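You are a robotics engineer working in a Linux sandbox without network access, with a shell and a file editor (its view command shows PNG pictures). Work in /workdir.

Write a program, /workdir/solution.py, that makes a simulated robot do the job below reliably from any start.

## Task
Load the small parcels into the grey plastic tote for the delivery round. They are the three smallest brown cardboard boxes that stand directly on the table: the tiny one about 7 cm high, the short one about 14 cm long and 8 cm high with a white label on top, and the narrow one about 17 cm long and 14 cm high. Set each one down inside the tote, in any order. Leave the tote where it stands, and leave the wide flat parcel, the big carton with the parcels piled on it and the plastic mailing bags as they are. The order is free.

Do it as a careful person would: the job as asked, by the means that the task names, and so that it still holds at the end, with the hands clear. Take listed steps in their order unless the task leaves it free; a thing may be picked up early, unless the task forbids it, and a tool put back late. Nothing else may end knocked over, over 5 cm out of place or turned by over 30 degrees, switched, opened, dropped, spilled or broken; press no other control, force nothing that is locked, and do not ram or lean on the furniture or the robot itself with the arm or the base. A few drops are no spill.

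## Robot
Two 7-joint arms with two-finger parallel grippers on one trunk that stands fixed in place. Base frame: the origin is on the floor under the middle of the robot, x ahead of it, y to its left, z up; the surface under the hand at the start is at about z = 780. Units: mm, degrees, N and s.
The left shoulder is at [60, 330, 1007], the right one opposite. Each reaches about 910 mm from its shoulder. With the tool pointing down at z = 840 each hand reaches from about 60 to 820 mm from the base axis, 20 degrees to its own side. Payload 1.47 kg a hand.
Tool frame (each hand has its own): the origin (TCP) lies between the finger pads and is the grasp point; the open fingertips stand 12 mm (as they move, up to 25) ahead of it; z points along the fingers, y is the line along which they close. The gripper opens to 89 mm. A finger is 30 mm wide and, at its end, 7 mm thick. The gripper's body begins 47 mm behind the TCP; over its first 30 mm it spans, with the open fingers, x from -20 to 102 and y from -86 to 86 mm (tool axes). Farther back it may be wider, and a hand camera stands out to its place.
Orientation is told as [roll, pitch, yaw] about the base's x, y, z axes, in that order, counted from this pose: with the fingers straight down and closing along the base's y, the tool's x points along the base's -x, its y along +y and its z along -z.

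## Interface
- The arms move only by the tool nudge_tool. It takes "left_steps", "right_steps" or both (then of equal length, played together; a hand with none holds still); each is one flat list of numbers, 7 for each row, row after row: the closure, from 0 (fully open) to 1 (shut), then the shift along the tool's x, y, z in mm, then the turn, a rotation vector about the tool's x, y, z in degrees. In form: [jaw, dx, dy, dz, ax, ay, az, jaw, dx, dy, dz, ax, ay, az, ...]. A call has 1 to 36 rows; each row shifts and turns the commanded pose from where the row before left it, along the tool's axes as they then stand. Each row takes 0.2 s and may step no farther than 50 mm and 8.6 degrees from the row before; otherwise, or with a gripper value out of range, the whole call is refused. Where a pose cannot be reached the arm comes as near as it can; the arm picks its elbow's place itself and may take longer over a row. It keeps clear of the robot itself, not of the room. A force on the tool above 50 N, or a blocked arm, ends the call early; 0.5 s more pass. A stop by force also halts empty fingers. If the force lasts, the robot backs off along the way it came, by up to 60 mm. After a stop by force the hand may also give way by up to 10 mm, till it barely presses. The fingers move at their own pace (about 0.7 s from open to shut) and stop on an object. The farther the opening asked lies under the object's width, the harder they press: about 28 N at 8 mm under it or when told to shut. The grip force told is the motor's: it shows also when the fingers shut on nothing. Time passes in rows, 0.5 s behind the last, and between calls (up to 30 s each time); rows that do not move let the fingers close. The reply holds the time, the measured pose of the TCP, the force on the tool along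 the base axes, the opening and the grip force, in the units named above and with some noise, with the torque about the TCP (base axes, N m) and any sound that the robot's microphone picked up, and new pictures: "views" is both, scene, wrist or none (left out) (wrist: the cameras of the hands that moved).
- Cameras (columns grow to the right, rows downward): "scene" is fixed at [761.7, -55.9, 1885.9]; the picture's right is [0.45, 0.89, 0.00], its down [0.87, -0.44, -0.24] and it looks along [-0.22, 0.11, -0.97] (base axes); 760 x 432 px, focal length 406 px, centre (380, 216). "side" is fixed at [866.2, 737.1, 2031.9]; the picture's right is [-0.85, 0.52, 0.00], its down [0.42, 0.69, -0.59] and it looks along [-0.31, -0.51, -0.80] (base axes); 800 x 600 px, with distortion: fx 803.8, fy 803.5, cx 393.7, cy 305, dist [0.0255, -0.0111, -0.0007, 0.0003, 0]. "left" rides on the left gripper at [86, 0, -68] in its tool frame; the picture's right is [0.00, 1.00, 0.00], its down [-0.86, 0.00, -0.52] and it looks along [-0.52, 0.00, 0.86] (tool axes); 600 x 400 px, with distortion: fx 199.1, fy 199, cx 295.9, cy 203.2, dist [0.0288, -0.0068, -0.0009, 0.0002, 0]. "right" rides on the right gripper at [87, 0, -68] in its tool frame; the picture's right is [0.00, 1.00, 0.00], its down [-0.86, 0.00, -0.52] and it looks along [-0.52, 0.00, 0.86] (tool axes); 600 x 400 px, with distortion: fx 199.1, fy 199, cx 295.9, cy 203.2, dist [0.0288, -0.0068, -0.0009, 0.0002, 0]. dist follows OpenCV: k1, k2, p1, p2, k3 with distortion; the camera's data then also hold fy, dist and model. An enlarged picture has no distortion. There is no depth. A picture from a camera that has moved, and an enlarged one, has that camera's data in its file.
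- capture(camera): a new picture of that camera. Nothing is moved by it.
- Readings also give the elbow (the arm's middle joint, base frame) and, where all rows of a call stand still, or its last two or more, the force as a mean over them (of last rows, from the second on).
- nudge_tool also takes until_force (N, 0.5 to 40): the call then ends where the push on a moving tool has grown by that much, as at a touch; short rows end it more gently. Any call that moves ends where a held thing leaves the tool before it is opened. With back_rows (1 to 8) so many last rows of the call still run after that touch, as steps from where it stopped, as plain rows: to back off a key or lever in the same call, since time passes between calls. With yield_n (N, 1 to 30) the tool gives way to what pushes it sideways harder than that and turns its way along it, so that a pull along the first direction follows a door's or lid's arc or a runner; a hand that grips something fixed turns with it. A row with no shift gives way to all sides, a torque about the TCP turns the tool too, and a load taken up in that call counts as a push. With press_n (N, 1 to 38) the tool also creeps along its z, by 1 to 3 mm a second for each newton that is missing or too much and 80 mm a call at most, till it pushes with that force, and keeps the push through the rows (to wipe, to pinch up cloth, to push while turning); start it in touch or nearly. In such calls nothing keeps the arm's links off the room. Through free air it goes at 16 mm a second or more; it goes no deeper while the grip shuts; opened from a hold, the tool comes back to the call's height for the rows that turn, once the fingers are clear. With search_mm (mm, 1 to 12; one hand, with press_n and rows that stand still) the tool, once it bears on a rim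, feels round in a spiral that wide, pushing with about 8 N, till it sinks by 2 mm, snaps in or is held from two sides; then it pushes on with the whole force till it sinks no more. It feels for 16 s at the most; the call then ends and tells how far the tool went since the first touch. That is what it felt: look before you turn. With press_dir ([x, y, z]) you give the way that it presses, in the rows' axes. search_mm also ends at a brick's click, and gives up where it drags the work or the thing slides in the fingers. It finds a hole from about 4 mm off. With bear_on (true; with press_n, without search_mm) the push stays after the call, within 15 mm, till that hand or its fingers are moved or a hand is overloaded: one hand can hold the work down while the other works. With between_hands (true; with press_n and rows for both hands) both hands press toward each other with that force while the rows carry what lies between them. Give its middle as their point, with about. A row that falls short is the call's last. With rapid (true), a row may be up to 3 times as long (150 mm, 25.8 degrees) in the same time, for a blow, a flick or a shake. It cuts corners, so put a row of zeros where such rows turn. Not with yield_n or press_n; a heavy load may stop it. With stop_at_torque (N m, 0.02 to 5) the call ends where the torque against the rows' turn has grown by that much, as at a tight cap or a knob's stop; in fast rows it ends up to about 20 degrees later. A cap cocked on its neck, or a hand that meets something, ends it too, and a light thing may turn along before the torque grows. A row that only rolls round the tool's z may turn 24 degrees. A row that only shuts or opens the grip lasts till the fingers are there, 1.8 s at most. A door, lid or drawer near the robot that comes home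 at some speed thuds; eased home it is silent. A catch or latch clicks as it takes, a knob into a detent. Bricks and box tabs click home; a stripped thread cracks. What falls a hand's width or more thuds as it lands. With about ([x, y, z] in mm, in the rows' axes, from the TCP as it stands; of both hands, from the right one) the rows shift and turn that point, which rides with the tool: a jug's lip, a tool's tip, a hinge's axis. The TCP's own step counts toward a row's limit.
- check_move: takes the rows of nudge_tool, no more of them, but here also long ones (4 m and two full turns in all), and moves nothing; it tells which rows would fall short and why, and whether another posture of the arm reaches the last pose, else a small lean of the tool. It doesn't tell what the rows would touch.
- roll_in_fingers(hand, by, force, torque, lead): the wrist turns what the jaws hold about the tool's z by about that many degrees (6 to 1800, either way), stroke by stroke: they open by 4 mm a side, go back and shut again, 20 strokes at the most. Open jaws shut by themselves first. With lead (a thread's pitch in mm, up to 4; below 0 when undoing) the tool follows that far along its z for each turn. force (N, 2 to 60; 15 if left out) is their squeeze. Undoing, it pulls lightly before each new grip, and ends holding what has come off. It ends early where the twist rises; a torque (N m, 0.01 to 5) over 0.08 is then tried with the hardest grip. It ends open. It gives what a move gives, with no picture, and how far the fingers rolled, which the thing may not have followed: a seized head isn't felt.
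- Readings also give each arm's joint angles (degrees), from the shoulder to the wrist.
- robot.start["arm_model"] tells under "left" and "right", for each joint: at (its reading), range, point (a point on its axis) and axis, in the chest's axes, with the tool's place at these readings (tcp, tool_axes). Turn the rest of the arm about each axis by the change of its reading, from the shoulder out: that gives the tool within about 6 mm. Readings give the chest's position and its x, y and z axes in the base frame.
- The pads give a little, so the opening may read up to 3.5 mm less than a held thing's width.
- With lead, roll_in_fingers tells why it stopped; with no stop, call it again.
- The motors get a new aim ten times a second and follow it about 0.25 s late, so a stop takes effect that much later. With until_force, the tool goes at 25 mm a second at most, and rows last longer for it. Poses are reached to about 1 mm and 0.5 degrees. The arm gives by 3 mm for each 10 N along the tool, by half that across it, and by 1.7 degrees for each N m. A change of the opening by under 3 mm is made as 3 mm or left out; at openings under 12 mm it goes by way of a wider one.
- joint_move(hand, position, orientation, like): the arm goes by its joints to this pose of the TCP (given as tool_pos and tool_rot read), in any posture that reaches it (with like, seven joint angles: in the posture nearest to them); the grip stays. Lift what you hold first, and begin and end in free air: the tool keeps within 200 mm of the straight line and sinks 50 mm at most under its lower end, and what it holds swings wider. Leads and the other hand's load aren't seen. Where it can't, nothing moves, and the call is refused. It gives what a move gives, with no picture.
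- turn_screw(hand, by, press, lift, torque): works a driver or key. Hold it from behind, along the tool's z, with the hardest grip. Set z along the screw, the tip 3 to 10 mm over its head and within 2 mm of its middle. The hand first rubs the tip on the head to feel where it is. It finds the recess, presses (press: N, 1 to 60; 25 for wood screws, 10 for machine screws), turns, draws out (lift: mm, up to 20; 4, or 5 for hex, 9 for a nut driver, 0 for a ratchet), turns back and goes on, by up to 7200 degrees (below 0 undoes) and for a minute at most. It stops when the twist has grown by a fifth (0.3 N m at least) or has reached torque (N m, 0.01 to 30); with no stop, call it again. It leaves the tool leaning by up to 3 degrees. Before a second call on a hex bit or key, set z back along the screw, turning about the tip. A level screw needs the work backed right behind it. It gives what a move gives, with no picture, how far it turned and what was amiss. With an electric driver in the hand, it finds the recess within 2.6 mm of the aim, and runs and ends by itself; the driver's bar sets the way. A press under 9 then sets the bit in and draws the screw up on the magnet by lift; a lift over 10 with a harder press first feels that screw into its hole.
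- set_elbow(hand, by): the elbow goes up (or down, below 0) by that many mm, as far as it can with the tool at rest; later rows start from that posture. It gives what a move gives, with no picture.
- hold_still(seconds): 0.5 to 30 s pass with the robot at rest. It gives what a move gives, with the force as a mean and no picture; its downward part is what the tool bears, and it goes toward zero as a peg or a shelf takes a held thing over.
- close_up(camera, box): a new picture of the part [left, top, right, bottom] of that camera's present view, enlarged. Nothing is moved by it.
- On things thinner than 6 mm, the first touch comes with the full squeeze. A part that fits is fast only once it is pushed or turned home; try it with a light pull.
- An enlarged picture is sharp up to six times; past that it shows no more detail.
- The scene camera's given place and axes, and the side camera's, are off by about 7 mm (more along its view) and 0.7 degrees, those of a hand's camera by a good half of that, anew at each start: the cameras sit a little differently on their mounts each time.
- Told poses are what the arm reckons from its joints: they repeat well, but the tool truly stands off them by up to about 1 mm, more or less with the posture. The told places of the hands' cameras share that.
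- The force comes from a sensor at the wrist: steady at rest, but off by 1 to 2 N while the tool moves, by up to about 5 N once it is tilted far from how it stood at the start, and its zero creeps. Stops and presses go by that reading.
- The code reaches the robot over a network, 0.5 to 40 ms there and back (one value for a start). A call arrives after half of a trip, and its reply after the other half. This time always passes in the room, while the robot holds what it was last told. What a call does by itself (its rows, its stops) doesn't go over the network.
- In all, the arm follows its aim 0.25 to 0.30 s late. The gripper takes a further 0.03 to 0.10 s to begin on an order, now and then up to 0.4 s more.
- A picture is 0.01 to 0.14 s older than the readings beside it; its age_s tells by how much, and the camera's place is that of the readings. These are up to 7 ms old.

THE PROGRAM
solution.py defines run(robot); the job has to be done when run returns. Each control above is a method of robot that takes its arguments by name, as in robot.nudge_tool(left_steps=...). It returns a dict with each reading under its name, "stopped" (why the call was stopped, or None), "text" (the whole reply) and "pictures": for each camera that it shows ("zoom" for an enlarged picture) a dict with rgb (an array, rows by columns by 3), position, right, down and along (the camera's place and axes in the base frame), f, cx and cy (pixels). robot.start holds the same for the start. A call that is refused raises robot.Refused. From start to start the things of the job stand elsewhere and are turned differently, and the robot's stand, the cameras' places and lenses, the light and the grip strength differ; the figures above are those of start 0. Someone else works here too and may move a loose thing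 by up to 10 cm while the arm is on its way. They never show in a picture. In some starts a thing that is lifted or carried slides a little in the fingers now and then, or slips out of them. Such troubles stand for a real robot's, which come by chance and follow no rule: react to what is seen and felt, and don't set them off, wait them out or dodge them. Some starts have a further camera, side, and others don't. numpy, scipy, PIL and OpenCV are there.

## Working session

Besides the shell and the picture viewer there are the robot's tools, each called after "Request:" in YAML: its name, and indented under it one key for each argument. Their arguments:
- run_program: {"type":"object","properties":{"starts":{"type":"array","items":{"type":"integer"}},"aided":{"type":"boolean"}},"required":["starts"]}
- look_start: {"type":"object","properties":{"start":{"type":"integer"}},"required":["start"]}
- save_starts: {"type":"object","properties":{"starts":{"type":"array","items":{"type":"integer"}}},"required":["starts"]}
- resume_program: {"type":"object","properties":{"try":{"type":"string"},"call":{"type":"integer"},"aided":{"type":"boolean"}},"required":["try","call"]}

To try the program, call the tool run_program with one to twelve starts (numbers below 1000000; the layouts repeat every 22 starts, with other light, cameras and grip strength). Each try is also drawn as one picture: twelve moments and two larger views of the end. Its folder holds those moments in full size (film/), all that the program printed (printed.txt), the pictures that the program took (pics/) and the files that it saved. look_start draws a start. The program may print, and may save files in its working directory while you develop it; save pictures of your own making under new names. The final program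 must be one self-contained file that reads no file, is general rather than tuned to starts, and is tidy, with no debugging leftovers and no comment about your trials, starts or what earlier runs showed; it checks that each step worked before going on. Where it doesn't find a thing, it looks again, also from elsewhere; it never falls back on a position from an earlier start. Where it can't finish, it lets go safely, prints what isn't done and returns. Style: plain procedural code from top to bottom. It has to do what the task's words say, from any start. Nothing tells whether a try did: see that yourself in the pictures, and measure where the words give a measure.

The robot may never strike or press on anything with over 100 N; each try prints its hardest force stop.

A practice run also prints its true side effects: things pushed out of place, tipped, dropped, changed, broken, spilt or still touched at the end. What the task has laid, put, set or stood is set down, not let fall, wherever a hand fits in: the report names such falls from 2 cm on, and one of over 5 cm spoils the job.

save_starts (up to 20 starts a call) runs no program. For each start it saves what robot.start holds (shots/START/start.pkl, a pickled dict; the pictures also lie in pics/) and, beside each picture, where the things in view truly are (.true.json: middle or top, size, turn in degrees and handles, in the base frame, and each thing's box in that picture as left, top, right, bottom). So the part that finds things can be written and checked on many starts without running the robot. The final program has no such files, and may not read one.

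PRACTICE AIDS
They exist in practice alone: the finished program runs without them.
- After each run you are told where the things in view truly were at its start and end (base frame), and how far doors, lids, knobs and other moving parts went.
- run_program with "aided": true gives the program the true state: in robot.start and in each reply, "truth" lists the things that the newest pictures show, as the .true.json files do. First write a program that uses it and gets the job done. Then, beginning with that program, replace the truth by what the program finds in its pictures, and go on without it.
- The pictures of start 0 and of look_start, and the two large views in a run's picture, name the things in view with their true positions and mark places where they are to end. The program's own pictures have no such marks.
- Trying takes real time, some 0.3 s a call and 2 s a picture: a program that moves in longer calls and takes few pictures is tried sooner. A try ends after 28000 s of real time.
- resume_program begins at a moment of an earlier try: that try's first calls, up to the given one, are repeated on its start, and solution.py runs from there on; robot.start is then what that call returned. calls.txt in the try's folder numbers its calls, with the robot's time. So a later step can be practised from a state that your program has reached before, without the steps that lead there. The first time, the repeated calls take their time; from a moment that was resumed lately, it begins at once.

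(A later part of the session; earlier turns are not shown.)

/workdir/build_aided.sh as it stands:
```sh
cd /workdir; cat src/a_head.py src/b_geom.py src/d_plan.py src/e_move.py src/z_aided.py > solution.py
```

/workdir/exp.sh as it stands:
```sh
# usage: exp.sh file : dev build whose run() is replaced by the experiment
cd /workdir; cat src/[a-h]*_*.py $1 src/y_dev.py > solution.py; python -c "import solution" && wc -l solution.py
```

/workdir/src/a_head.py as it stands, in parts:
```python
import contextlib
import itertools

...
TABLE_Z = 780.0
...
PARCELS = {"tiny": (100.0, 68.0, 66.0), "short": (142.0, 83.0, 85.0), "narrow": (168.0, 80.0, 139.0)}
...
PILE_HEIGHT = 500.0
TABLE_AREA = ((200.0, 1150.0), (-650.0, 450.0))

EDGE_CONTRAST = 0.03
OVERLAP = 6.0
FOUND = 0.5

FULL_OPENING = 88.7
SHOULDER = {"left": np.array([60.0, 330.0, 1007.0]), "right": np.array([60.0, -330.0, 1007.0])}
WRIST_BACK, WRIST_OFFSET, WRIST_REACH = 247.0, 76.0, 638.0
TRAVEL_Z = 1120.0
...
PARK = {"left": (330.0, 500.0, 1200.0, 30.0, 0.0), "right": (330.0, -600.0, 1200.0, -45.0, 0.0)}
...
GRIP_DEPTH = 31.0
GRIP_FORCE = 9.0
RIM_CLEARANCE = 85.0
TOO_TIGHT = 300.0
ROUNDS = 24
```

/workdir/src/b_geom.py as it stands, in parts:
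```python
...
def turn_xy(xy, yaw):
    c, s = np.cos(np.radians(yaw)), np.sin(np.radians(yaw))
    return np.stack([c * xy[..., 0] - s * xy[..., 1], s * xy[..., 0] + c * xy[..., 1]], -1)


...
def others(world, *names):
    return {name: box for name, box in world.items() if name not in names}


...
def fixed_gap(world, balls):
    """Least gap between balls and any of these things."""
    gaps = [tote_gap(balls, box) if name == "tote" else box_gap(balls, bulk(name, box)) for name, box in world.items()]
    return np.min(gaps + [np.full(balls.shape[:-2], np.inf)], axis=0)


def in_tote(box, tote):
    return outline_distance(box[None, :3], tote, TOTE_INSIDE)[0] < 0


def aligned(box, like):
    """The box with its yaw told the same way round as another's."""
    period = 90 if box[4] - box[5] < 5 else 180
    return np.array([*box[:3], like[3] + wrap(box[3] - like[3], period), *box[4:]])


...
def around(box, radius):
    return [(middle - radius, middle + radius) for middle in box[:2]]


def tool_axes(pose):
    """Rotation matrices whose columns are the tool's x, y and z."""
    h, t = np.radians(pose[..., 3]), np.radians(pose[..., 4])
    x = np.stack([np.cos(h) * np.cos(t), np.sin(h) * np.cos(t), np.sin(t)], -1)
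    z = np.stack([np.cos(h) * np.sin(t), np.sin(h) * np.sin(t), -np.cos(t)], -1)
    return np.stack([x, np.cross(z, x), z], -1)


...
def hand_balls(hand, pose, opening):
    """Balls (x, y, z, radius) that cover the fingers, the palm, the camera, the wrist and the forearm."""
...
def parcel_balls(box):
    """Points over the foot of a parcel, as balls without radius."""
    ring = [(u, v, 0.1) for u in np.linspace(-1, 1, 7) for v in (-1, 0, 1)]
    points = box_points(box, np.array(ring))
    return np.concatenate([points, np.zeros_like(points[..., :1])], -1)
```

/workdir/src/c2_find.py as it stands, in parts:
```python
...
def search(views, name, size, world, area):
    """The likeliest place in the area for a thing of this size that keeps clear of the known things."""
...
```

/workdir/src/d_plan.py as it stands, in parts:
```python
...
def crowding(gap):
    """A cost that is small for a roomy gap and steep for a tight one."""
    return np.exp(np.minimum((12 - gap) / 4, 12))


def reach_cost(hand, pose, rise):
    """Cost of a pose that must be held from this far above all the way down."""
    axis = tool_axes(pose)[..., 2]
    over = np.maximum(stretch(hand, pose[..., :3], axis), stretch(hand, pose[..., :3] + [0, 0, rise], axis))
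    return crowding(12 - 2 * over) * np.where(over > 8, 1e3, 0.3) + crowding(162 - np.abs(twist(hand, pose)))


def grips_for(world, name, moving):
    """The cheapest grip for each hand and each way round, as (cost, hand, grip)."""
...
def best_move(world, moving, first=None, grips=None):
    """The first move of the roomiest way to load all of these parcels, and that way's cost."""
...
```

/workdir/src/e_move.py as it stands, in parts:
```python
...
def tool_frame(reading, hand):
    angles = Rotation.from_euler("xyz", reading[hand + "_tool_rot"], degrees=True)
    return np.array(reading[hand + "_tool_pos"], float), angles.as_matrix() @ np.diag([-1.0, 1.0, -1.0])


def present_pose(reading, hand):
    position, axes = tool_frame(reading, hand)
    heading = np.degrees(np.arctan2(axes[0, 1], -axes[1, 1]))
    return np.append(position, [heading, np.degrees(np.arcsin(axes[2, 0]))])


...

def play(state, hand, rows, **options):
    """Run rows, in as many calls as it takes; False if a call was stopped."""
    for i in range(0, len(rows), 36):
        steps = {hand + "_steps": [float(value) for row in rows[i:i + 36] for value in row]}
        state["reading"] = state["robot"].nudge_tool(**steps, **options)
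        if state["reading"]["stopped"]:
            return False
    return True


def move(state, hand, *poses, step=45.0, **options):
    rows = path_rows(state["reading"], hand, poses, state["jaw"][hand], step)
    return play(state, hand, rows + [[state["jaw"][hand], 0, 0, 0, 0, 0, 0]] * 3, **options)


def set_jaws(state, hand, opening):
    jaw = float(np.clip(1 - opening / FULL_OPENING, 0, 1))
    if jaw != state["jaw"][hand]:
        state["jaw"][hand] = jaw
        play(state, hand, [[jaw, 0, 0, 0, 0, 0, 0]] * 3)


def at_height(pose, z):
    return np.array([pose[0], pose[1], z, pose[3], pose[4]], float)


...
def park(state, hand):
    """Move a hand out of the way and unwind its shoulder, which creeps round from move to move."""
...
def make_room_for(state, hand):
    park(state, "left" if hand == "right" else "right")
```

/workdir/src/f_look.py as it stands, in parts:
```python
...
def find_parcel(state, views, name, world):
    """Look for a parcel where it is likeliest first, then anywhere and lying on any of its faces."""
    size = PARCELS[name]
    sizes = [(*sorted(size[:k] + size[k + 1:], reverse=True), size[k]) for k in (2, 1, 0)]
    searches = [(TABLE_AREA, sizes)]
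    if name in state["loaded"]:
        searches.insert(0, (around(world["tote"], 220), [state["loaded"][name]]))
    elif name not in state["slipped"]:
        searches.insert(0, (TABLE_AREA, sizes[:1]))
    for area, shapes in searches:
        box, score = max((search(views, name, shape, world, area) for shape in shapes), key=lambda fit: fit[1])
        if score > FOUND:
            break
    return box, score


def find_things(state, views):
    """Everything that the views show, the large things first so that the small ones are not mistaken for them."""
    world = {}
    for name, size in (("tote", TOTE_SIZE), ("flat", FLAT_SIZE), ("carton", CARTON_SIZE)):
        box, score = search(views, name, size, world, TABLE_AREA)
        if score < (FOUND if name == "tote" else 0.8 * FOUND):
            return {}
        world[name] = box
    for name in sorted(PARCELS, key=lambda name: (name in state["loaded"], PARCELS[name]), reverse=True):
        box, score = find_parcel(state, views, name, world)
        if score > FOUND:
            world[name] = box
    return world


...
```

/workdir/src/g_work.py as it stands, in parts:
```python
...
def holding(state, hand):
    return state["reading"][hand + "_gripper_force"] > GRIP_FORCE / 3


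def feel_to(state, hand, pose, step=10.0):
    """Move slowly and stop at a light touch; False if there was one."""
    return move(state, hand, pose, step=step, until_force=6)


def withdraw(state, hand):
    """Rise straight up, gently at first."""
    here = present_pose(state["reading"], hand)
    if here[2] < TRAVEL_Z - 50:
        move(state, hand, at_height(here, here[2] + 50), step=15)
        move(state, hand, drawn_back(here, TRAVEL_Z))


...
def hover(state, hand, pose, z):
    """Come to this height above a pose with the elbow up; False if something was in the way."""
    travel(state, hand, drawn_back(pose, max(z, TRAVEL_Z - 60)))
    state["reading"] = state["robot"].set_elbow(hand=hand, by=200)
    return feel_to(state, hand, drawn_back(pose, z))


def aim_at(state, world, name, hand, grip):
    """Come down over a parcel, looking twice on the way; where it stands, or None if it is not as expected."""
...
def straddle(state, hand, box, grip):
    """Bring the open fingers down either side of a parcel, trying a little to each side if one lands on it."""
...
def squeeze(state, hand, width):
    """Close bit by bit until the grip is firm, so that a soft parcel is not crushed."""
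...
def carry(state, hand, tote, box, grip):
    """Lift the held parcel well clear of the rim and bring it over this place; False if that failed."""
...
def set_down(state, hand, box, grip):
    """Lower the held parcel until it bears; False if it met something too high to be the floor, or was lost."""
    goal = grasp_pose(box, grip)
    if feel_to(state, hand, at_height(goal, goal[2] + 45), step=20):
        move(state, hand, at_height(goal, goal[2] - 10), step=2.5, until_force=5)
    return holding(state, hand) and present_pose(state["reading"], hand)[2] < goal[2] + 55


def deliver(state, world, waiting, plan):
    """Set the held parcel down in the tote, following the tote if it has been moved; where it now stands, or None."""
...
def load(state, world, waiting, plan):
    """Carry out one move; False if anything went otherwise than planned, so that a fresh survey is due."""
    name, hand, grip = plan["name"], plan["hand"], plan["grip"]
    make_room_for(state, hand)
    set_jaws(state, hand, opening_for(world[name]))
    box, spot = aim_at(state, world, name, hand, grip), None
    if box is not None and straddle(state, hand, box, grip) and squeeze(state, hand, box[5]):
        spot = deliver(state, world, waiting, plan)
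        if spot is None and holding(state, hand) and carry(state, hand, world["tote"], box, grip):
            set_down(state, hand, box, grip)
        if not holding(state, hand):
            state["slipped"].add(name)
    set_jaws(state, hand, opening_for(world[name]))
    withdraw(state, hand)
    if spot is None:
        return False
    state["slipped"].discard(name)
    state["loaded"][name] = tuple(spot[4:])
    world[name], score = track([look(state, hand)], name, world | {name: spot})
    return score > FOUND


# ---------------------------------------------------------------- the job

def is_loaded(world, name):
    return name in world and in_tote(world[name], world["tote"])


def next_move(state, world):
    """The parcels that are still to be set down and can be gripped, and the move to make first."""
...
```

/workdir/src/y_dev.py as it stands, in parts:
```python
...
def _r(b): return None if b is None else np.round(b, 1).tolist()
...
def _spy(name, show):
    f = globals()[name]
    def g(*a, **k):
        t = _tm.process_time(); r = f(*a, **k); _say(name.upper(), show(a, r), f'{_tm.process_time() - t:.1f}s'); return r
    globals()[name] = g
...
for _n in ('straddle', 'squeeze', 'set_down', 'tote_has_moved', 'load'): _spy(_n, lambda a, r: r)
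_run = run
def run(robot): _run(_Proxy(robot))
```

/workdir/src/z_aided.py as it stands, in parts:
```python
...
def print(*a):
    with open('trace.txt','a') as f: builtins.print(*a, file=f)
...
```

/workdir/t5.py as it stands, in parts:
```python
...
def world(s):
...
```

View /workdir/runs/011_start6/film.png

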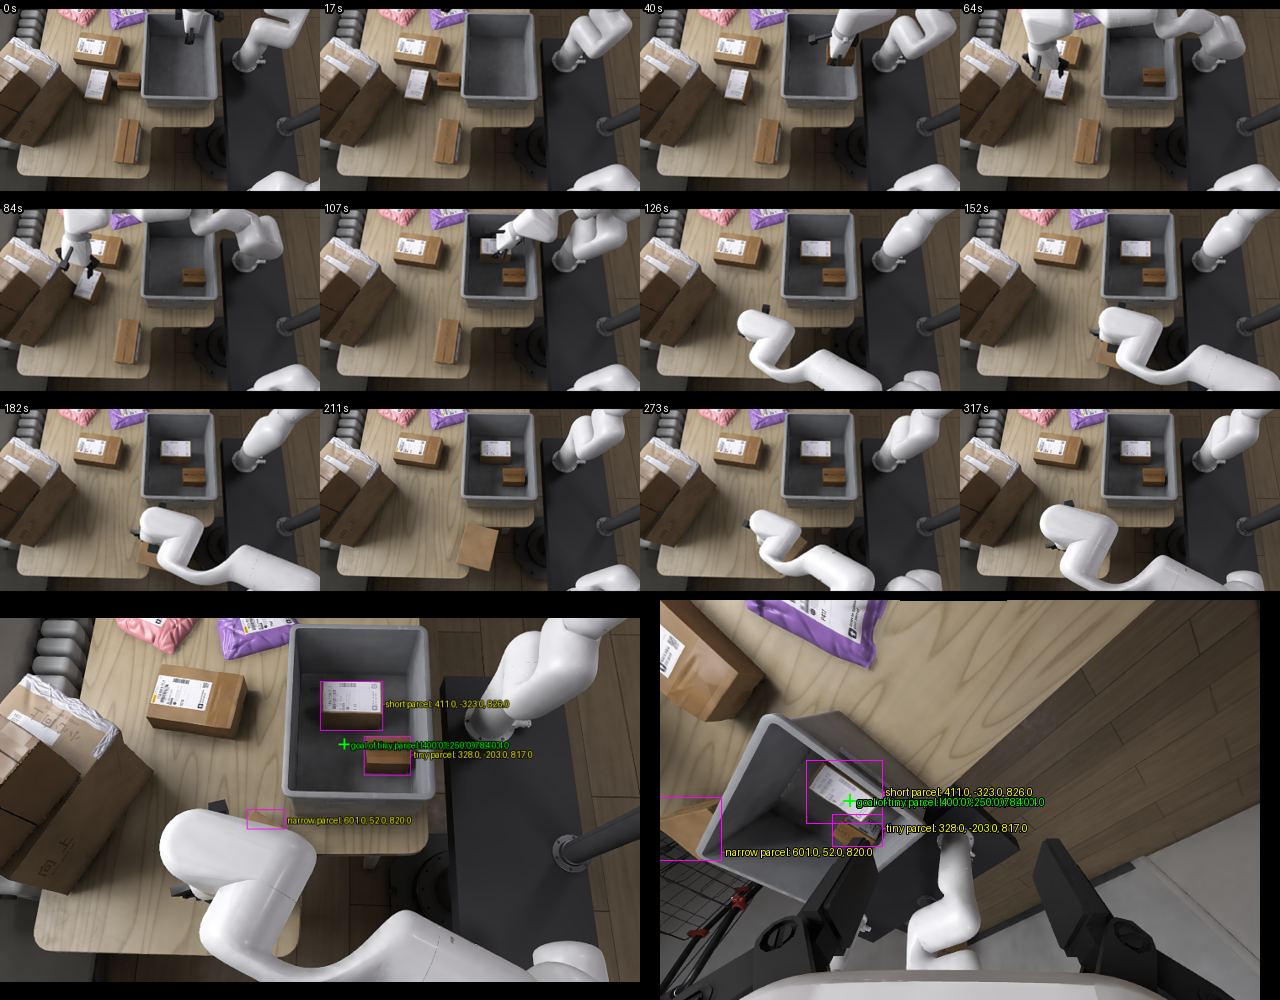

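```bash
cd /workdir
cat > edit.py <<'E'
def sub(f,a,b):
    f='/workdir/src/'+f; s=open(f).read(); assert s.count(a)==1,(f,a,s.count(a)); open(f,'w').write(s.replace(a,b))
def app(f,t): open('/workdir/src/'+f,'a').write(t)
E
python - <<'E'
from edit import *
sub('a_head.py','TABLE_AREA = ((200.0, 1150.0), (-650.0, 450.0))\n','TABLE_AREA = ((200.0, 1150.0), (-650.0, 450.0))\nTABLE_MIDDLE = (690.0, 0.0)\n')
sub('a_head.py','FULL_OPENING = 88.7\n','FULL_OPENING = 88.7\nSHUT_TIP, FINGER_WIDTH = 25.0, 30.0\n')
sub('a_head.py','GRIP_FORCE = 9.0\n','GRIP_FORCE = 9.0\nPRESS_FORCE = 12.0\n')
app('d_plan.py','''

def fingertip_poses(points, headings, tilts, edge):
    """For each heading and tilt, the poses that put an edge of the shut fingertips (1: on the camera's side) on the points."""
    poses = np.array([[[*point, heading, tilt] for point in points] for heading in headings for tilt in tilts], float)
    axes = tool_axes(poses)
    poses[..., :3] -= SHUT_TIP * axes[..., 2] + edge * FINGER_WIDTH / 2 * axes[..., 0]
    return poses


def roomiest(world, hand, paths):
    """The cheapest of these paths for a shut hand, as (cost, path)."""
    costs = (crowding(fixed_gap(world, hand_balls(hand, paths, 0))) + reach_cost(hand, paths, 65)).max(1)
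    costs += np.abs(paths[:, 0, 4]) / 30
    return costs.min(), paths[costs.argmin()]


def stays_on_table(before, after):
    """Whether a shift keeps to the open middle of the table or leads toward it."""
    return np.linalg.norm(after[:2] - TABLE_MIDDLE) < max(np.linalg.norm(before[:2] - TABLE_MIDDLE), 120)


def best_roll(world, name):
    """The roomiest way to stand a lying parcel up between two fingertips, as (cost, each hand's path)."""
    box, rest = world[name], others(world, name)
    best = (np.inf, None)
    for quarter in range(4):
        yaw, (length, width) = box[3] + 90 * quarter, np.roll(box[4:6], quarter)
        along, across = turn_xy(np.eye(2), yaw)
        standing = np.array([*(box[:2] + along * (length + box[6]) / 2), box[2], yaw + 90, width, box[6], length])
        if abs(across[1]) < 0.4 or not (is_loaded(world, name) or stays_on_table(box, standing)):
            continue
        arc = turn_xy(np.array([25 - length, box[6] / 2]), -np.linspace(0, 90, 16))
        arc = np.column_stack([box[:2] + along * (length / 2 + arc[:, :1]), box[2] + arc[:, 1]])
        cost, paths = crowding(fixed_gap(rest, parcel_balls(standing))), {}
        for hand, side in (("left", np.sign(across[1])), ("right", -np.sign(across[1]))):
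            points = arc + np.append(side * across * (width / 2 + 8), 0)
            headings = yaw - 90 * side + np.array([0, -25, 25])
            hand_cost, paths[hand] = roomiest(rest, hand, fingertip_poses(points, headings, (25, 35, 45), 1))
            cost += hand_cost
        best = min(best, (cost, paths), key=lambda way: way[0])
    return best


def is_too_wide(box):
    return box[5] > FULL_OPENING


def access_cost(world, name, moving):
    """How hard it is to take hold of a parcel where it is."""
    if is_too_wide(world[name]):
        return best_roll(world, name)[0]
    return min(cost for cost, _, _ in grips_for(world, name, moving))


def best_drag(world, name):
    """The roomiest way to slide a parcel by its top to where it is easier to take, as (cost, hand, path)."""
    box, rest = world[name], others(world, name)
    best = (np.inf, None, None)
    for angle, distance in itertools.product(np.arange(0, 360, 22.5), (35, 70, 120)):
        way = turn_xy(np.array([1.0, 0.0]), box[3] + angle)
        boxes = box + np.outer(np.linspace(0, distance, 5), [*way, 0, 0, 0, 0, 0])
        gaps = fixed_gap(rest, parcel_balls(boxes))
        if gaps.min() < min(gaps[0] - 2, 6) or not (is_loaded(world, name) or stays_on_table(box, boxes[-1])):
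            continue
        # A tall parcel is pressed behind its middle, or it would topple.
        half = 1 / np.abs(turn_xy(way, -box[3]) / box[4:6] * 2).max()
        points = boxes[:, :3] + [*(-way * np.clip(box[6] / 2 - half, 0, half - 12)), box[6]]
        paths = np.concatenate([fingertip_poses(points, range(0, 360, 30), tilts, edge)
                                for tilts, edge in (([0], 0), ([15, 30], -1), ([-15, -30], 1))])
        after = min(access_cost(world | {name: boxes[-1]}, name, [name]), TOO_TIGHT / 2) + 2 - distance / 120
        for hand in SHOULDER:
            cost, path = roomiest(rest, hand, paths)
            best = min(best, (cost + after, hand, path), key=lambda drag: drag[0])
    return best
''')
sub('b_geom.py','''def aligned(''','''def is_loaded(world, name):
    return name in world and in_tote(world[name], world["tote"])


def aligned(''')
sub('e_move.py','''def play(state, hand, rows, **options):
    """Run rows, in as many calls as it takes; False if a call was stopped."""
    for i in range(0, len(rows), 36):
        steps = {hand + "_steps": [float(value) for row in rows[i:i + 36] for value in row]}
''','''def shift_rows(state, hand, shifts):
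    """Rows that shift a hand by these base-frame steps without turning it."""
    return [[state["jaw"][hand], *shift, 0, 0, 0] for shift in shifts @ tool_frame(state["reading"], hand)[1]]


def play(state, rows, **options):
    """Run each hand's rows, in as many calls as it takes; False if a call was stopped."""
    for i in range(0, max(map(len, rows.values())), 36):
        steps = {hand + "_steps": np.ravel(rows[hand][i:i + 36]).astype(float).tolist() for hand in rows}
''')
sub('e_move.py','''    return play(state, hand, rows + [[state["jaw"][hand], 0, 0, 0, 0, 0, 0]] * 3, **options)''','''    return play(state, {hand: rows + shift_rows(state, hand, np.zeros((3, 3)))}, **options)''')
sub('e_move.py','''        play(state, hand, [[jaw, 0, 0, 0, 0, 0, 0]] * 3)''','''        play(state, {hand: shift_rows(state, hand, np.zeros((3, 3)))})''')
s=open('/workdir/src/g_work.py').read()
s=s[:s.index('# ---------------------------------------------------------------- the job')].rstrip()+'\n'
open('/workdir/src/g_work.py','w').write(s)
open('/workdir/src/h_job.py','w').write('''

# ---------------------------------------------------------------- freeing a parcel that cannot be gripped

def drag(state, hand, path):
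    """Press on a parcel's top with the shut fingertips and slide it along."""
    make_room_for(state, hand)
    set_jaws(state, hand, 0)
    start = path[0]
    if hover(state, hand, start, start[2] + 130) and feel_to(state, hand, at_height(start, start[2] + 20)):
        if not feel_to(state, hand, at_height(start, start[2] - 12), step=2.5):
            shifts = np.concatenate([np.zeros((5, 3)), np.tile((path[-1] - start)[:3] / 25, (25, 1))])
            down = -tool_frame(state["reading"], hand)[1][2]
            play(state, {hand: shift_rows(state, hand, shifts)}, press_n=PRESS_FORCE, press_dir=down.tolist())
    withdraw(state, hand)


def stand_up(state, paths):
    """Pinch a lying parcel between the fingertips of both hands and roll it over its far bottom edge."""
    park(state, "right")
    ready = True
    for hand, path in paths.items():
        set_jaws(state, hand, 0)
        ready = ready and hover(state, hand, path[0], path[0][2] + 130) and feel_to(state, hand, path[0])
    if ready:
        apart = (paths["left"][0] - paths["right"][0])[:3]
        apart *= 5 / np.linalg.norm(apart)
        shifts = np.concatenate([np.zeros((10, 3)), np.diff(paths["left"][:, :3], axis=0), np.zeros((3, 3))])
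        play(state, {hand: shift_rows(state, hand, shifts) for hand in paths}, press_n=PRESS_FORCE, between_hands=True)
        play(state, {hand: shift_rows(state, hand, np.tile(side * apart, (4, 1))) for hand, side in zip(paths, (1, -1))})
    for hand in paths:
        withdraw(state, hand)
        park(state, hand)


def free(state, world, name):
    """Stand a parcel up, or else slide it to where there is more room; False if there is no way to do either."""
    cost, paths = best_roll(world, name) if is_too_wide(world[name]) else (np.inf, None)
    if cost < TOO_TIGHT / 4:
        stand_up(state, paths)
        return True
    cost, hand, path = best_drag(world, name)
    if cost < TOO_TIGHT:
        drag(state, hand, path)
    return cost < TOO_TIGHT


# ---------------------------------------------------------------- the job

def run(robot):
    pass
''')
s=open('/workdir/src/y_dev.py').read()
s=s.replace("_run = run\n","""_spy('free', lambda a, r: f'{a[2]} {_r(a[1][a[2]])} {r}')
_spy('drag', lambda a, r: f'{a[1]} {_r(a[2][0])} -> {_r(a[2][-1][:2])}')
_spy('stand_up', lambda a, r: {h: (_r(p[0]), _r(p[-1][:3])) for h, p in a[1].items()})
_run = run
""")
open('/workdir/src/y_dev.py','w').write(s)
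E
cat > t7.py <<'E'
from t5 import *
w=world(6); w['short']=np.array([411,-323,784,0,142,83,85.]); w['tiny']=np.array([328,-203,784,0,100,68,66.])
np.set_printoptions(precision=0,suppress=True)
for b in ([482,119,780,76,168,139,80],[601,52,780,20,168,139,80],[700,200,780,45,168,139,80],[760,150,780,100,168,139,80],[640,-140,780,100,168,139,80],[420,-160,784,0,168,139,80]):
    w['narrow']=np.array(b,float); t=time.time(); c,p=S.best_roll(w,'narrow'); d=S.best_drag(w,'narrow')
    print(b[:4],round(c,1),p and {h:(q[0],q[-1][:3]) for h,q in p.items()},'drag',round(d[0],1),d[1],d[2] is not None and (d[2][0],d[2][-1][:2]),round(time.time()-t,1))
E
python t7.py
```

```text
[482, 119, 780, 76] 6126.6 {'left': (array([456., 243., 836., 281.,  25.]), array([606., 205., 910.])), 'right': (array([401.,  22., 836., 411.,  25.]), array([551., -16., 910.]))} drag 2.8 left (array([482., 119., 885.,   0.,   0.]), array([585., 181.])) 0.8
[601, 52, 780, 20] 162756.8 {'left': (array([502., 122., 836., -45.,  25.]), array([674., 184., 939.])), 'right': (array([570., -68., 832.,  85.,  35.]), array([742.,  -5., 935.]))} drag 17.9 left (array([608.,  48., 888., 330.,  15.]), array([717.,  -3.])) 0.5
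[700, 200, 780, 45] 162754793.1 {'left': (array([664., 305., 836., 340.,  25.]), array([535., 175., 939.])), 'right': (array([805., 164., 836., 110.,  25.]), array([675.,  35., 939.]))} drag 151.0 left (array([700., 200., 885.,   0.,   0.]), array([589., 154.])) 1.2
[760, 150, 780, 100] 162754793.1 {'left': (array([774., 268., 836., 305.,  25.]), array([622., 241., 910.])), 'right': (array([814.,  44., 836.,  75.,  25.]), array([662.,  17., 910.]))} drag 3.9 left (array([767., 146., 888., 330.,  15.]), array([741.,  29.])) 0.9
[640, -140, 780, 100] 1225.0 {'left': (array([576., -31., 832., 280.,  35.]), array([727.,  -4., 906.])), 'right': (array([ 606., -262.,  836.,  435.,   25.]), array([ 758., -235.,  910.]))} drag 3.6 right (array([ 644., -133.,  888.,   60.,   15.]), array([745., -69.])) 0.5
[420, -160, 784, 0] 1205.9 {'left': (array([361., -58., 840., -90.,  25.]), array([544., -58., 943.])), 'right': (array([ 361., -262.,  840.,   90.,   25.]), array([ 544., -262.,  943.]))} drag 151.5 left (array([ 420., -160.,  889.,  300.,    0.]), array([ 350., -160.])) 0.6
```

```bash
cd /workdir && python - <<'E'
from edit import *
sub('d_plan.py','(width / 2 + 8)','(width / 2 + 12)')
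sub('d_plan.py','(25, 35, 45), 1)','(15, 25, 35, 45), 1)')
sub('d_plan.py','''def stays_on_table(before, after):
    """Whether a shift keeps to the open middle of the table or leads toward it."""
    return np.linalg.norm(after[:2] - TABLE_MIDDLE) < max(np.linalg.norm(before[:2] - TABLE_MIDDLE), 120)
''','''def off_middle(world, box):
    """How far a parcel is from the middle of the tote if it lies in it, else from the open middle of the table."""
    return np.linalg.norm(box[:2] - (world["tote"][:2] if in_tote(box, world["tote"]) else TABLE_MIDDLE))


def keeps_off_the_edge(world, before, after):
    return in_tote(before, world["tote"]) or off_middle(world, after) < max(off_middle(world, before), 120)
''')
sub('d_plan.py','not (is_loaded(world, name) or stays_on_table(box, standing))','not keeps_off_the_edge(world, box, standing)')
sub('d_plan.py','not (is_loaded(world, name) or stays_on_table(box, boxes[-1]))','not keeps_off_the_edge(world, box, boxes[-1])')
sub('d_plan.py','(35, 70, 120)','(35, 70, 120, 180)')
sub('d_plan.py','''        after = min(access_cost(world | {name: boxes[-1]}, name, [name]), TOO_TIGHT / 2) + 2 - distance / 120
''','''        after = min(access_cost(world | {name: boxes[-1]}, name, [name]), TOO_TIGHT / 2)
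        after += off_middle(world, boxes[-1]) / 30
''')
sub('f_look.py','''    """Look for a parcel where it is likeliest first, then anywhere and lying on any of its faces."""
    size = PARCELS[name]
    sizes = [(*sorted(size[:k] + size[k + 1:], reverse=True), size[k]) for k in (2, 1, 0)]
    searches = [(TABLE_AREA, sizes)]
    if name in state["loaded"]:
        searches.insert(0, (around(world["tote"], 220), [state["loaded"][name]]))
    elif name not in state["slipped"]:
        searches.insert(0, (TABLE_AREA, sizes[:1]))
    for area, shapes in searches:
        box, score = max((search(views, name, shape, world, area) for shape in shapes), key=lambda fit: fit[1])
        if score > FOUND:
            break
    return box, score
''','''    """Look for a parcel where it is likeliest first, then anywhere and lying on any of its faces; its box, or None."""
    size = PARCELS[name]
    sizes = [(*sorted(size[:k] + size[k + 1:], reverse=True), size[k]) for k in (2, 1, 0)]
    searches = [(TABLE_AREA, sizes), (around(world["tote"], 190), sizes)]
    if name in state["loaded"]:
        searches.insert(0, (around(world["tote"], 190), [state["loaded"][name]]))
    elif name not in state["slipped"]:
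        searches.insert(0, (TABLE_AREA, sizes[:1]))
    for area, shapes in searches:
        box, score = max((search(views, name, shape, world, area) for shape in shapes), key=lambda fit: fit[1])
        # In the tote the light is poor, but there is nothing to mistake for a parcel.
        if score > FOUND or score > 0.8 * FOUND and in_tote(box, world["tote"]):
            return box
    return None
''')
sub('f_look.py','''        box, score = find_parcel(state, views, name, world)
        if score > FOUND:
''','''        box = find_parcel(state, views, name, world)
        if box is not None:
''')
sub('g_work.py','''    box, spot = aim_at(state, world, name, hand, grip), None
    if box is not None and straddle(state, hand, box, grip) and squeeze(state, hand, box[5]):
        spot = deliver(state, world, waiting, plan)
        if spot is None and holding(state, hand) and carry(state, hand, world["tote"], box, grip):
            set_down(state, hand, box, grip)
        if not holding(state, hand):
            state["slipped"].add(name)
''','''    box, spot = aim_at(state, world, name, hand, grip), None
    if box is not None and straddle(state, hand, box, grip) and squeeze(state, hand, box[5]):
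        spot = deliver(state, world, waiting, plan)
        if spot is None and holding(state, hand):
            carry(state, hand, world["tote"], box, grip)
            set_down(state, hand, box, grip)
        if not holding(state, hand):
            state["slipped"].add(name)
    else:
        state["misses"][name] += 1
''')
s=open('/workdir/src/h_job.py').read()
s=s[:s.index('def run(robot)')]+'''def take_turn(state, world):
    """Do the next thing that brings the job on: "loaded" if all went to plan, "unsure" if a fresh survey is due,
    None if there is nothing to do."""
    waiting = [name for name in PARCELS if name in world and (name in state["slipped"] or not is_loaded(world, name))]
    movable = [name for name in waiting if not is_too_wide(world[name]) and access_cost(world, name, waiting) < TOO_TIGHT]
    if not any(access_cost(world, name, [name]) < TOO_TIGHT for name in movable):
        movable = []
    for name in waiting:
        if (name not in movable or state["misses"][name] >= 2) and state["shifts"][name] < 5 and free(state, world, name):
            state["shifts"][name] += 1
            state["misses"][name] = 0
            return "unsure"
    movable = [name for name in movable if state["misses"][name] < 4]
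    if not movable:
        return None
    return "loaded" if load(state, world, movable, best_move(world, movable)[0]) else "unsure"


def let_go(state, hand):
    """Lower whatever a hand holds until it bears, and leave it there."""
    if holding(state, hand):
        feel_to(state, hand, at_height(present_pose(state["reading"], hand), TABLE_Z + 40))
        set_jaws(state, hand, FULL_OPENING)
    withdraw(state, hand)


def run(robot):
    state = {"robot": robot, "reading": robot.start, "jaw": {"left": 0.0, "right": 0.0}, "cameras": {}, "loaded": {},
             "slipped": set(), "misses": collections.Counter(), "shifts": collections.Counter()}
    world, outcome, idle = {}, None, 0
    try:
        for _ in range(ROUNDS):
            if outcome != "loaded":
                world = survey(state)
            surveyed, outcome = outcome != "loaded", take_turn(state, world)
            idle = 0 if outcome else idle + surveyed
            if idle == 2 or idle and not state["slipped"] and all(is_loaded(world, name) for name in PARCELS):
                break
        for hand in PARK:
            park(state, hand)
    except robot.Refused as refusal:
        print("Stopping, as a call was refused:", refusal)
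        for hand in PARK:
            with contextlib.suppress(robot.Refused):
                let_go(state, hand)
    undone = [name for name in PARCELS if not is_loaded(world, name) or name in state["slipped"]]
    for name in undone:
        trouble = "fell into the tote and was not set down again" if is_loaded(world, name) else "is not seen in the tote"
        print(f"Not done: the {name} parcel {trouble}.")
    if not undone:
        print("All three parcels are set down in the tote.")
'''
s=s.replace('''    withdraw(state, hand)


def stand_up''','''    withdraw(state, hand)
    set_jaws(state, hand, FULL_OPENING)


def stand_up''').replace('''        withdraw(state, hand)
        park(state, hand)
''','''        withdraw(state, hand)
        park(state, hand)
        set_jaws(state, hand, FULL_OPENING)
''')
open('/workdir/src/h_job.py','w').write(s)
sub('a_head.py','import contextlib\n','import collections\nimport contextlib\n')
E
python t7.py
cat > x2.py <<'E'

_survey0 = survey
def survey(state):
    if not state["cameras"]:
        state["loaded"] = {"tiny": PARCELS["tiny"], "short": PARCELS["short"]}; state["slipped"].add("narrow")
    return _survey0(state)
E
./exp.sh x2.py
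```

```text
[482, 119, 780, 76] 261.9 {'left': (array([458., 243., 840., 281.,  15.]), array([607., 206., 914.])), 'right': (array([402.,  20., 840., 411.,  15.]), array([552., -17., 914.]))} drag 8.0 left (array([482., 119., 885.,   0.,   0.]), array([585., 181.])) 1.0
[601, 52, 780, 20] 137937.8 {'left': (array([503., 123., 840., -45.,  15.]), array([675., 186., 943.])), 'right': (array([571., -71., 832.,  85.,  35.]), array([743.,  -9., 935.]))} drag 22.7 left (array([608.,  48., 888., 330.,  15.]), array([717.,  -3.])) 0.7
[700, 200, 780, 45] 162754792.4 {'left': (array([664., 307., 840., 340.,  15.]), array([535., 177., 943.])), 'right': (array([807., 164., 840., 110.,  15.]), array([677.,  35., 943.]))} drag 151.2 left (array([707., 196., 888., 330.,  15.]), array([707.,  16.])) 1.5
[760, 150, 780, 100] 162754792.4 {'left': (array([775., 269., 840., 305.,  15.]), array([623., 243., 914.])), 'right': (array([815.,  43., 840.,  75.,  15.]), array([663.,  16., 914.]))} drag 4.3 left (array([767., 146., 888., 330.,  15.]), array([741.,  29.])) 1.1
[640, -140, 780, 100] 239.9 {'left': (array([575., -27., 832., 280.,  35.]), array([727.,  -0., 906.])), 'right': (array([ 607., -263.,  840.,  435.,   15.]), array([ 759., -236.,  914.]))} drag 5.5 right (array([ 644., -133.,  888.,   60.,   15.]), array([745., -69.])) 0.8
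[420, -160, 784, 0] 1045.5 {'left': (array([361., -54., 840., -90.,  25.]), array([544., -54., 943.])), 'right': (array([ 352., -260.,  844.,   65.,   15.]), array([ 535., -260.,  947.]))} drag 152.6 left (array([ 420., -160.,  889.,  270.,    0.]), array([ 388., -173.])) 1.1
1137 solution.py
```

Request:
resume_program:
  try: "007_start6"
  call: 119

```text
start 6: the program ran to its end; ended at 597 s after 126 calls; force stops 0; side effects: none; picture: runs/012_start6/film.png
truly, at the start (base frame, mm): narrow parcel middle [600.0, 107.0, 849.0], turned -5.0 degrees; tote top [400.0, -250.0, 784.0], turned -90.0 degrees; short parcel middle [753.0, -143.0, 822.0], turned 172.0 degrees; tiny parcel middle [620.0, -178.0, 813.0], turned 177.0 degrees; tote box middle [400.0, -250.0, 870.0], turned -90.0 degrees; right elastic cord middle [426.0, 731.0, 744.0]
truly, at the end (base frame, mm): narrow parcel middle [436.0, -163.0, 853.0], turned 0.0 degrees; tote top [400.0, -250.0, 784.0], turned -90.0 degrees; short parcel middle [411.0, -323.0, 826.0], turned 90.0 degrees; tiny parcel middle [328.0, -203.0, 817.0], turned -180.0 degrees
All three parcels are set down in the tote.
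```

```bash
cd /workdir && cat runs/012_start6/trace.txt | sed -E 's/ q=\[[^]]*\]//; s/ T=\[[^]]*\]//' | grep -vE "pic |SEARCH (tote|flat|carton|short|tiny)|pose=\[[0-9.]*, [-0-9.]*, (1199|120)" | cut -c1-230 | tail -90
```

```text
SEARCH narrow 5v [512.3, 109.2, 780.0, 76.0, 168.0, 80.0, 139.0] 0.42 2.9s
SEARCH narrow 5v [482.6, 118.9, 780.0, 76.0, 168.0, 139.0, 80.0] 0.75 2.4s
SEARCH narrow 5v [515.5, 123.3, 780.0, 76.0, 139.0, 80.0, 168.0] 0.45 3.1s
SURVEY {'tote': [401, -249, 780, 90, 400, 300, 180], 'flat': [775, -335, 780, 172, 206, 146, 62], 'carton': [1053, -71, 780, 63, 329, 240, 233], 'short': [412, -324, 784, 0, 142, 83, 85], 'tiny': [330, -203, 784, 181, 100, 68, 66]
  #16 [256.9] left n=15 {} pose=[483.0, 119.6, 1060.0, 0.2, 0.2] w=0.0 g=22.7 F=[0.0, -0.1, 0.2] stop=
  #17 [257.8] left n=0 {'hand': 'left', 'by': 200} pose=[483.0, 119.6, 1060.1, 0.2, 0.2] w=0.0 g=22.4 F=[0.1, 0.0, 0.2] stop=
  #18 [260.7] left n=8 {'until_force': 6} pose=[482.9, 119.4, 1014.5, 0.0, 0.1] w=0.0 g=22.4 F=[0.0, 0.1, 0.1] stop=
  #19 [266.2] left n=14 {'until_force': 6} pose=[482.4, 119.2, 905.3, 0.0, 0.1] w=0.0 g=22.7 F=[-0.1, 0.1, 0.2] stop=
  #20 [268.9] left n=16 {'until_force': 6} pose=[482.6, 119.0, 884.4, 0.0, -0.4] w=0.0 g=22.5 F=[-0.4, 0.4, 0.8] stop=row 11 (left hand): the force on the tool changed by as muc
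  #21 [275.4] left n=30 {'press_n': 12.0, 'press_dir': [0.006981260297961553, -0.00523583623467443, 0.99996192328687]} pose=[586.9, 178.8, 883.9, -0.1, 0.1] w=0.0 g=21.5 F=[-1.5, -1.6, 11.5] stop=
  #22 [277.4] left n=7 {} pose=[585.5, 180.8, 926.4, -0.1, -0.2] w=0.0 g=22.9 F=[0.1, 0.1, 0.0] stop=
  #23 [279.5] left n=8 {} pose=[587.0, 179.5, 1119.9, 0.0, 0.2] w=0.0 g=22.7 F=[0.0, 0.0, 0.1] stop=
  #24 [281.2] left n=3 {} pose=[587.1, 179.5, 1119.8, 0.0, 0.2] w=88.8 g=0.1 F=[-0.1, 0.0, 0.1] stop=
DRAG left [482.6, 118.9, 885.0, 0.0, 0.0] -> [585.5, 180.7] 0.1s
FREE narrow [482.6, 118.9, 780.0, 76.0, 168.0, 139.0, 80.0] True 1.0s
  #29 [289.4] left n=15 {} pose=[331.2, 500.1, 1198.6, 29.6, 0.1] w=88.8 g=0.1 F=[0.0, 0.1, 0.2] stop=
SEARCH narrow 5v [605.8, 155.8, 780.0, 53.1, 168.0, 80.0, 139.0] 0.43 3.4s
SEARCH narrow 5v [582.0, 175.0, 780.0, 52.7, 168.0, 139.0, 80.0] 0.76 2.5s
SEARCH narrow 5v [596.9, 143.4, 780.0, 52.2, 139.0, 80.0, 168.0] 0.46 3.2s
SURVEY {'tote': [401, -249, 780, 90, 400, 300, 180], 'flat': [774, -335, 780, 172, 206, 146, 62], 'carton': [1051, -73, 780, 62, 329, 240, 233], 'short': [412, -324, 784, 180, 142, 83, 85], 'tiny': [329, -203, 784, 181, 100, 68, 6
  #38 [331.8] left n=3 {} pose=[331.5, 500.4, 1198.8, 29.6, 0.1] w=0.0 g=19.8 F=[0.1, -0.1, 0.0] stop=
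  #39 [335.3] left n=15 {} pose=[582.8, 176.0, 1059.0, 0.2, -0.3] w=0.0 g=20.4 F=[0.1, -0.1, 0.2] stop=
  #40 [336.1] left n=0 {'hand': 'left', 'by': 200} pose=[582.8, 175.9, 1059.0, -0.0, -0.3] w=0.0 g=19.8 F=[0.1, 0.1, 0.0] stop=
  #41 [339.0] left n=8 {'until_force': 6} pose=[581.8, 174.9, 1014.6, 0.0, 0.2] w=0.0 g=20.2 F=[0.1, 0.0, 0.2] stop=
  #42 [344.6] left n=14 {'until_force': 6} pose=[581.1, 175.2, 904.6, 0.0, 0.2] w=0.0 g=20.7 F=[0.2, 0.1, 0.1] stop=
  #43 [347.4] left n=16 {'until_force': 6} pose=[582.9, 174.5, 884.0, 0.0, -0.3] w=0.0 g=20.4 F=[0.0, 0.2, 0.8] stop=row 12 (left hand): the force on the tool changed by as muc
  #44 [353.9] left n=30 {'press_n': 12.0, 'press_dir': [0.005235963831419579, -0.00698116460057274, 0.99996192328687]} pose=[576.4, 142.7, 884.0, 0.2, 0.1] w=0.0 g=22.3 F=[0.9, 5.4, 11.6] stop=
  #45 [355.9] left n=7 {} pose=[573.0, 140.0, 925.5, 0.2, -0.4] w=0.0 g=20.7 F=[0.1, 0.1, 0.0] stop=
  #46 [358.0] left n=8 {} pose=[576.1, 143.0, 1120.4, 0.2, -0.1] w=0.0 g=20.8 F=[0.1, 0.1, 0.1] stop=
  #47 [359.7] left n=3 {} pose=[576.0, 143.1, 1120.3, 0.2, 0.3] w=88.8 g=0.0 F=[0.0, 0.1, 0.1] stop=
DRAG left [582.0, 175.0, 885.0, 0.0, 0.0] -> [573.1, 141.2] 0.1s
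FREE narrow [582.0, 175.0, 780.0, 52.7, 168.0, 139.0, 80.0] True 1.3s
  #52 [367.7] left n=15 {} pose=[329.3, 500.2, 1198.8, 30.0, 0.0] w=88.8 g=0.0 F=[0.1, 0.0, -0.1] stop=
SEARCH narrow 5v [599.0, 126.7, 780.0, 52.5, 168.0, 80.0, 139.0] 0.38 2.7s
SEARCH narrow 5v [575.5, 144.7, 780.0, 53.6, 168.0, 139.0, 80.0] 0.77 2.0s
SEARCH narrow 5v [591.1, 116.8, 780.0, 53.6, 139.0, 80.0, 168.0] 0.39 2.3s
SURVEY {'tote': [401, -249, 780, 90, 400, 300, 180], 'flat': [775, -335, 780, 172, 206, 146, 62], 'carton': [1051, -73, 780, 62, 329, 240, 233], 'short': [412, -323, 784, 0, 142, 83, 85], 'tiny': [330, -203, 784, 1, 100, 68, 66], 
  #61 [404.8] left n=3 {} pose=[329.4, 500.0, 1198.9, 30.0, 0.0] w=0.0 g=20.1 F=[0.1, -0.1, 0.1] stop=
  #62 [409.8] left n=22 {} pose=[606.7, 297.7, 1060.7, -101.3, 35.1] w=0.0 g=20.3 F=[0.0, 0.1, 0.1] stop=
  #63 [410.6] left n=0 {'hand': 'left', 'by': 200} pose=[606.7, 297.7, 1060.8, -101.3, 35.1] w=0.0 g=20.7 F=[0.1, 0.2, 0.2] stop=
  #64 [415.8] left n=13 {'until_force': 6} pose=[606.9, 298.2, 961.7, -101.3, 35.1] w=0.0 g=20.4 F=[-0.1, 0.0, 0.3] stop=
  #65 [422.2] left n=17 {'until_force': 6} pose=[602.2, 274.9, 832.1, -101.3, 35.1] w=0.0 g=20.8 F=[0.0, 0.2, 0.4] stop=
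  #67 [428.9] right n=21 {} pose=[464.0, 67.6, 1058.8, 53.6, 14.6] w=0.0 g=20.2 F=[-0.4, -0.2, 0.7] stop=
  #68 [429.7] right n=0 {'hand': 'right', 'by': 200} pose=[464.0, 67.6, 1058.8, 53.6, 14.6] w=0.0 g=19.8 F=[-0.5, -0.5, 0.6] stop=
  #69 [434.4] right n=12 {'until_force': 6} pose=[464.0, 69.2, 970.3, 53.6, 15.0] w=0.0 g=19.9 F=[-0.2, -0.2, 0.6] stop=
  #70 [440.7] right n=17 {'until_force': 6} pose=[470.5, 77.4, 839.8, 53.6, 15.3] w=0.0 g=20.3 F=[-0.4, -0.2, 0.5] stop=
  #71 [446.9] left n=28 {'press_n': 12.0, 'between_hands': True} pose=[718.5, 177.5, 906.1, -100.9, 34.2] w=0.0 g=19.6 F=[5.8, 10.1, -1.2] stop=
  #71 [446.9] right n=28 {'press_n': 12.0, 'between_hands': True} pose=[605.6, -3.6, 911.9, 53.2, 14.7] w=0.0 g=21.5 F=[-6.4, -10.6, 3.7] stop=
  #72 [448.2] left n=4 {} pose=[726.4, 183.8, 904.9, -101.6, 35.0] w=0.0 g=20.6 F=[-0.1, 0.0, 0.3] stop=
  #72 [448.2] right n=4 {} pose=[594.9, -14.0, 912.7, 53.6, 15.4] w=0.0 g=20.1 F=[-0.3, -0.5, 0.4] stop=
  #73 [450.1] left n=7 {} pose=[726.1, 183.0, 955.4, -101.6, 35.0] w=0.0 g=20.4 F=[-0.3, 0.2, 0.2] stop=
  #74 [452.1] left n=7 {} pose=[731.9, 207.3, 1119.8, -101.5, 33.1] w=0.0 g=20.7 F=[-0.2, 0.1, 0.3] stop=
  #77 [461.1] right n=7 {} pose=[594.5, -13.5, 963.4, 53.6, 15.2] w=0.0 g=20.3 F=[-0.3, -0.2, 0.6] stop=
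  #78 [463.0] right n=7 {} pose=[587.3, -22.9, 1119.7, 53.6, 15.2] w=0.0 g=20.4 F=[-0.3, -0.4, 0.5] stop=
STAND_UP {'left': ([601.9, 274.5, 831.9, 258.6, 35.0], [725.9, 183.1, 905.9]), 'right': ([470.3, 76.9, 840.3, 413.6, 15.0], [594.3, -14.4, 914.3])} 0.2s
FREE narrow [575.5, 144.7, 780.0, 53.6, 168.0, 139.0, 80.0] True 0.2s
  #86 [479.4] left n=15 {} pose=[330.8, 500.1, 1198.9, 29.9, -0.3] w=88.8 g=0.0 F=[0.0, -0.2, -0.2] stop=
SEARCH narrow 5v [663.2, 80.5, 780.0, 55.9, 168.0, 80.0, 139.0] 0.78 2.0s
SEARCH narrow 5v [686.7, 61.4, 780.0, 57.0, 168.0, 139.0, 80.0] 0.29 1.6s
SEARCH narrow 5v [656.0, 69.0, 780.0, 55.5, 139.0, 80.0, 168.0] 0.58 1.9s
SURVEY {'tote': [401, -249, 780, 90, 400, 300, 180], 'flat': [775, -335, 780, 172, 206, 146, 62], 'carton': [1052, -72, 780, 63, 329, 240, 233], 'short': [413, -323, 784, 0, 142, 83, 85], 'tiny': [330, -203, 784, 181, 100, 68, 66]
BEST_MOVE narrow left [180.0, 0.0, 0.0] [437.2, -165.3, 784.0, 89.8, 168.0, 80.0, 139.0] 2.2 2.2 0.1s
  #95 [517.6] left n=27 {} pose=[663.5, 81.0, 1060.4, -124.1, -0.4] w=88.8 g=0.1 F=[0.2, 0.0, -0.2] stop=
  #96 [518.4] left n=0 {'hand': 'left', 'by': 200} pose=[663.5, 80.9, 1060.4, -124.1, -0.4] w=88.8 g=0.1 F=[0.1, 0.0, -0.1] stop=
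  #97 [520.0] left n=5 {'until_force': 6} pose=[663.8, 80.1, 1049.0, -124.1, -0.1] w=88.8 g=0.1 F=[0.1, 0.1, 0.1] stop=
SEARCH narrow 1v [660.9, 79.7, 780.0, 56.1, 168.0, 80.0, 139.0] 0.84 0.4s
  #99 [525.6] left n=13 {'until_force': 6} pose=[659.9, 80.2, 950.8, -124.1, -0.1] w=88.8 g=0.2 F=[0.3, 0.1, 0.1] stop=
TRACK narrow [661.4, 80.0, 780.0, 56.1, 168.0, 80.0, 139.0] 0.78 0.1s
AIM_AT [661.1, 79.6, 780.0, 56.1, 168.0, 80.0, 139.0] 0.7s
  #101 [527.1] left n=4 {'until_force': 6} pose=[661.9, 79.1, 951.1, -123.8, -0.0] w=88.8 g=0.0 F=[0.2, 0.2, -0.1] stop=
  #102 [531.5] left n=19 {'until_force': 6} pose=[660.3, 79.6, 888.9, -123.8, -0.0] w=88.8 g=0.1 F=[0.1, 0.0, -0.1] stop=
STRADDLE True 0.0s
  #103 [533.0] left n=3 {} pose=[660.5, 79.6, 889.0, -123.8, 0.3] w=80.0 g=16.4 F=[0.2, 0.3, 0.0] stop=
SQUEEZE True 0.0s
  #104 [535.9] left n=12 {} pose=[660.4, 78.6, 1157.1, -124.1, -2.1] w=80.0 g=16.6 F=[0.0, 0.1, -4.5] stop=
  #105 [539.3] left n=14 {} pose=[436.7, -164.8, 1156.5, -90.1, 5.5] w=80.0 g=16.9 F=[0.1, 0.1, -4.7] stop=
TOTE_HAS_MOVED False 0.9s
  #108 [550.3] left n=14 {'until_force': 6} pose=[436.5, -164.7, 937.1, -90.1, 0.0] w=80.0 g=16.7 F=[0.3, 0.8, -4.0] stop=
  #109 [555.1] left n=26 {'until_force': 5} pose=[436.5, -165.2, 893.0, -90.2, 0.3] w=80.0 g=16.6 F=[0.0, -0.2, -3.2] stop=row 21 (left hand): the force on the tool changed by as muc
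SET_DOWN True 0.0s
DELIVER [437.2, -165.3, 784.0, 89.8, 168.0, 80.0, 139.0] 1.0s
  #110 [556.5] left n=3 {} pose=[435.8, -165.1, 893.0, -90.2, 0.3] w=88.8 g=0.0 F=[0.2, 0.0, -0.2] stop=
  #111 [558.4] left n=7 {} pose=[436.0, -165.2, 942.9, -90.2, 0.3] w=88.8 g=0.0 F=[0.1, 0.1, -0.2] stop=
  #112 [560.4] left n=7 {} pose=[435.9, -165.8, 1120.0, -90.3, 1.2] w=88.8 g=0.1 F=[0.1, 0.0, -0.1] stop=
TRACK narrow [439.0, -166.5, 784.0, 90.0, 168.0, 80.0, 139.0] 0.73 0.1s
LOAD True 2.0s
  #118 [569.6] left n=15 {} pose=[330.9, 500.4, 1198.8, 29.9, -0.3] w=88.8 g=0.0 F=[0.3, 0.0, -0.1] stop=
SEARCH narrow 5v [438.7, -162.9, 784.0, 90.7, 168.0, 80.0, 139.0] 0.62 1.5s
SURVEY {'tote': [401, -250, 780, 90, 400, 300, 180], 'flat': [774, -335, 780, 172, 206, 146, 62], 'carton': [1052, -73, 780, 62, 329, 240, 233], 'narrow': [439, -163, 784, 91, 168, 80, 139], 'short': [411, -324, 784, 179, 142, 83,
```

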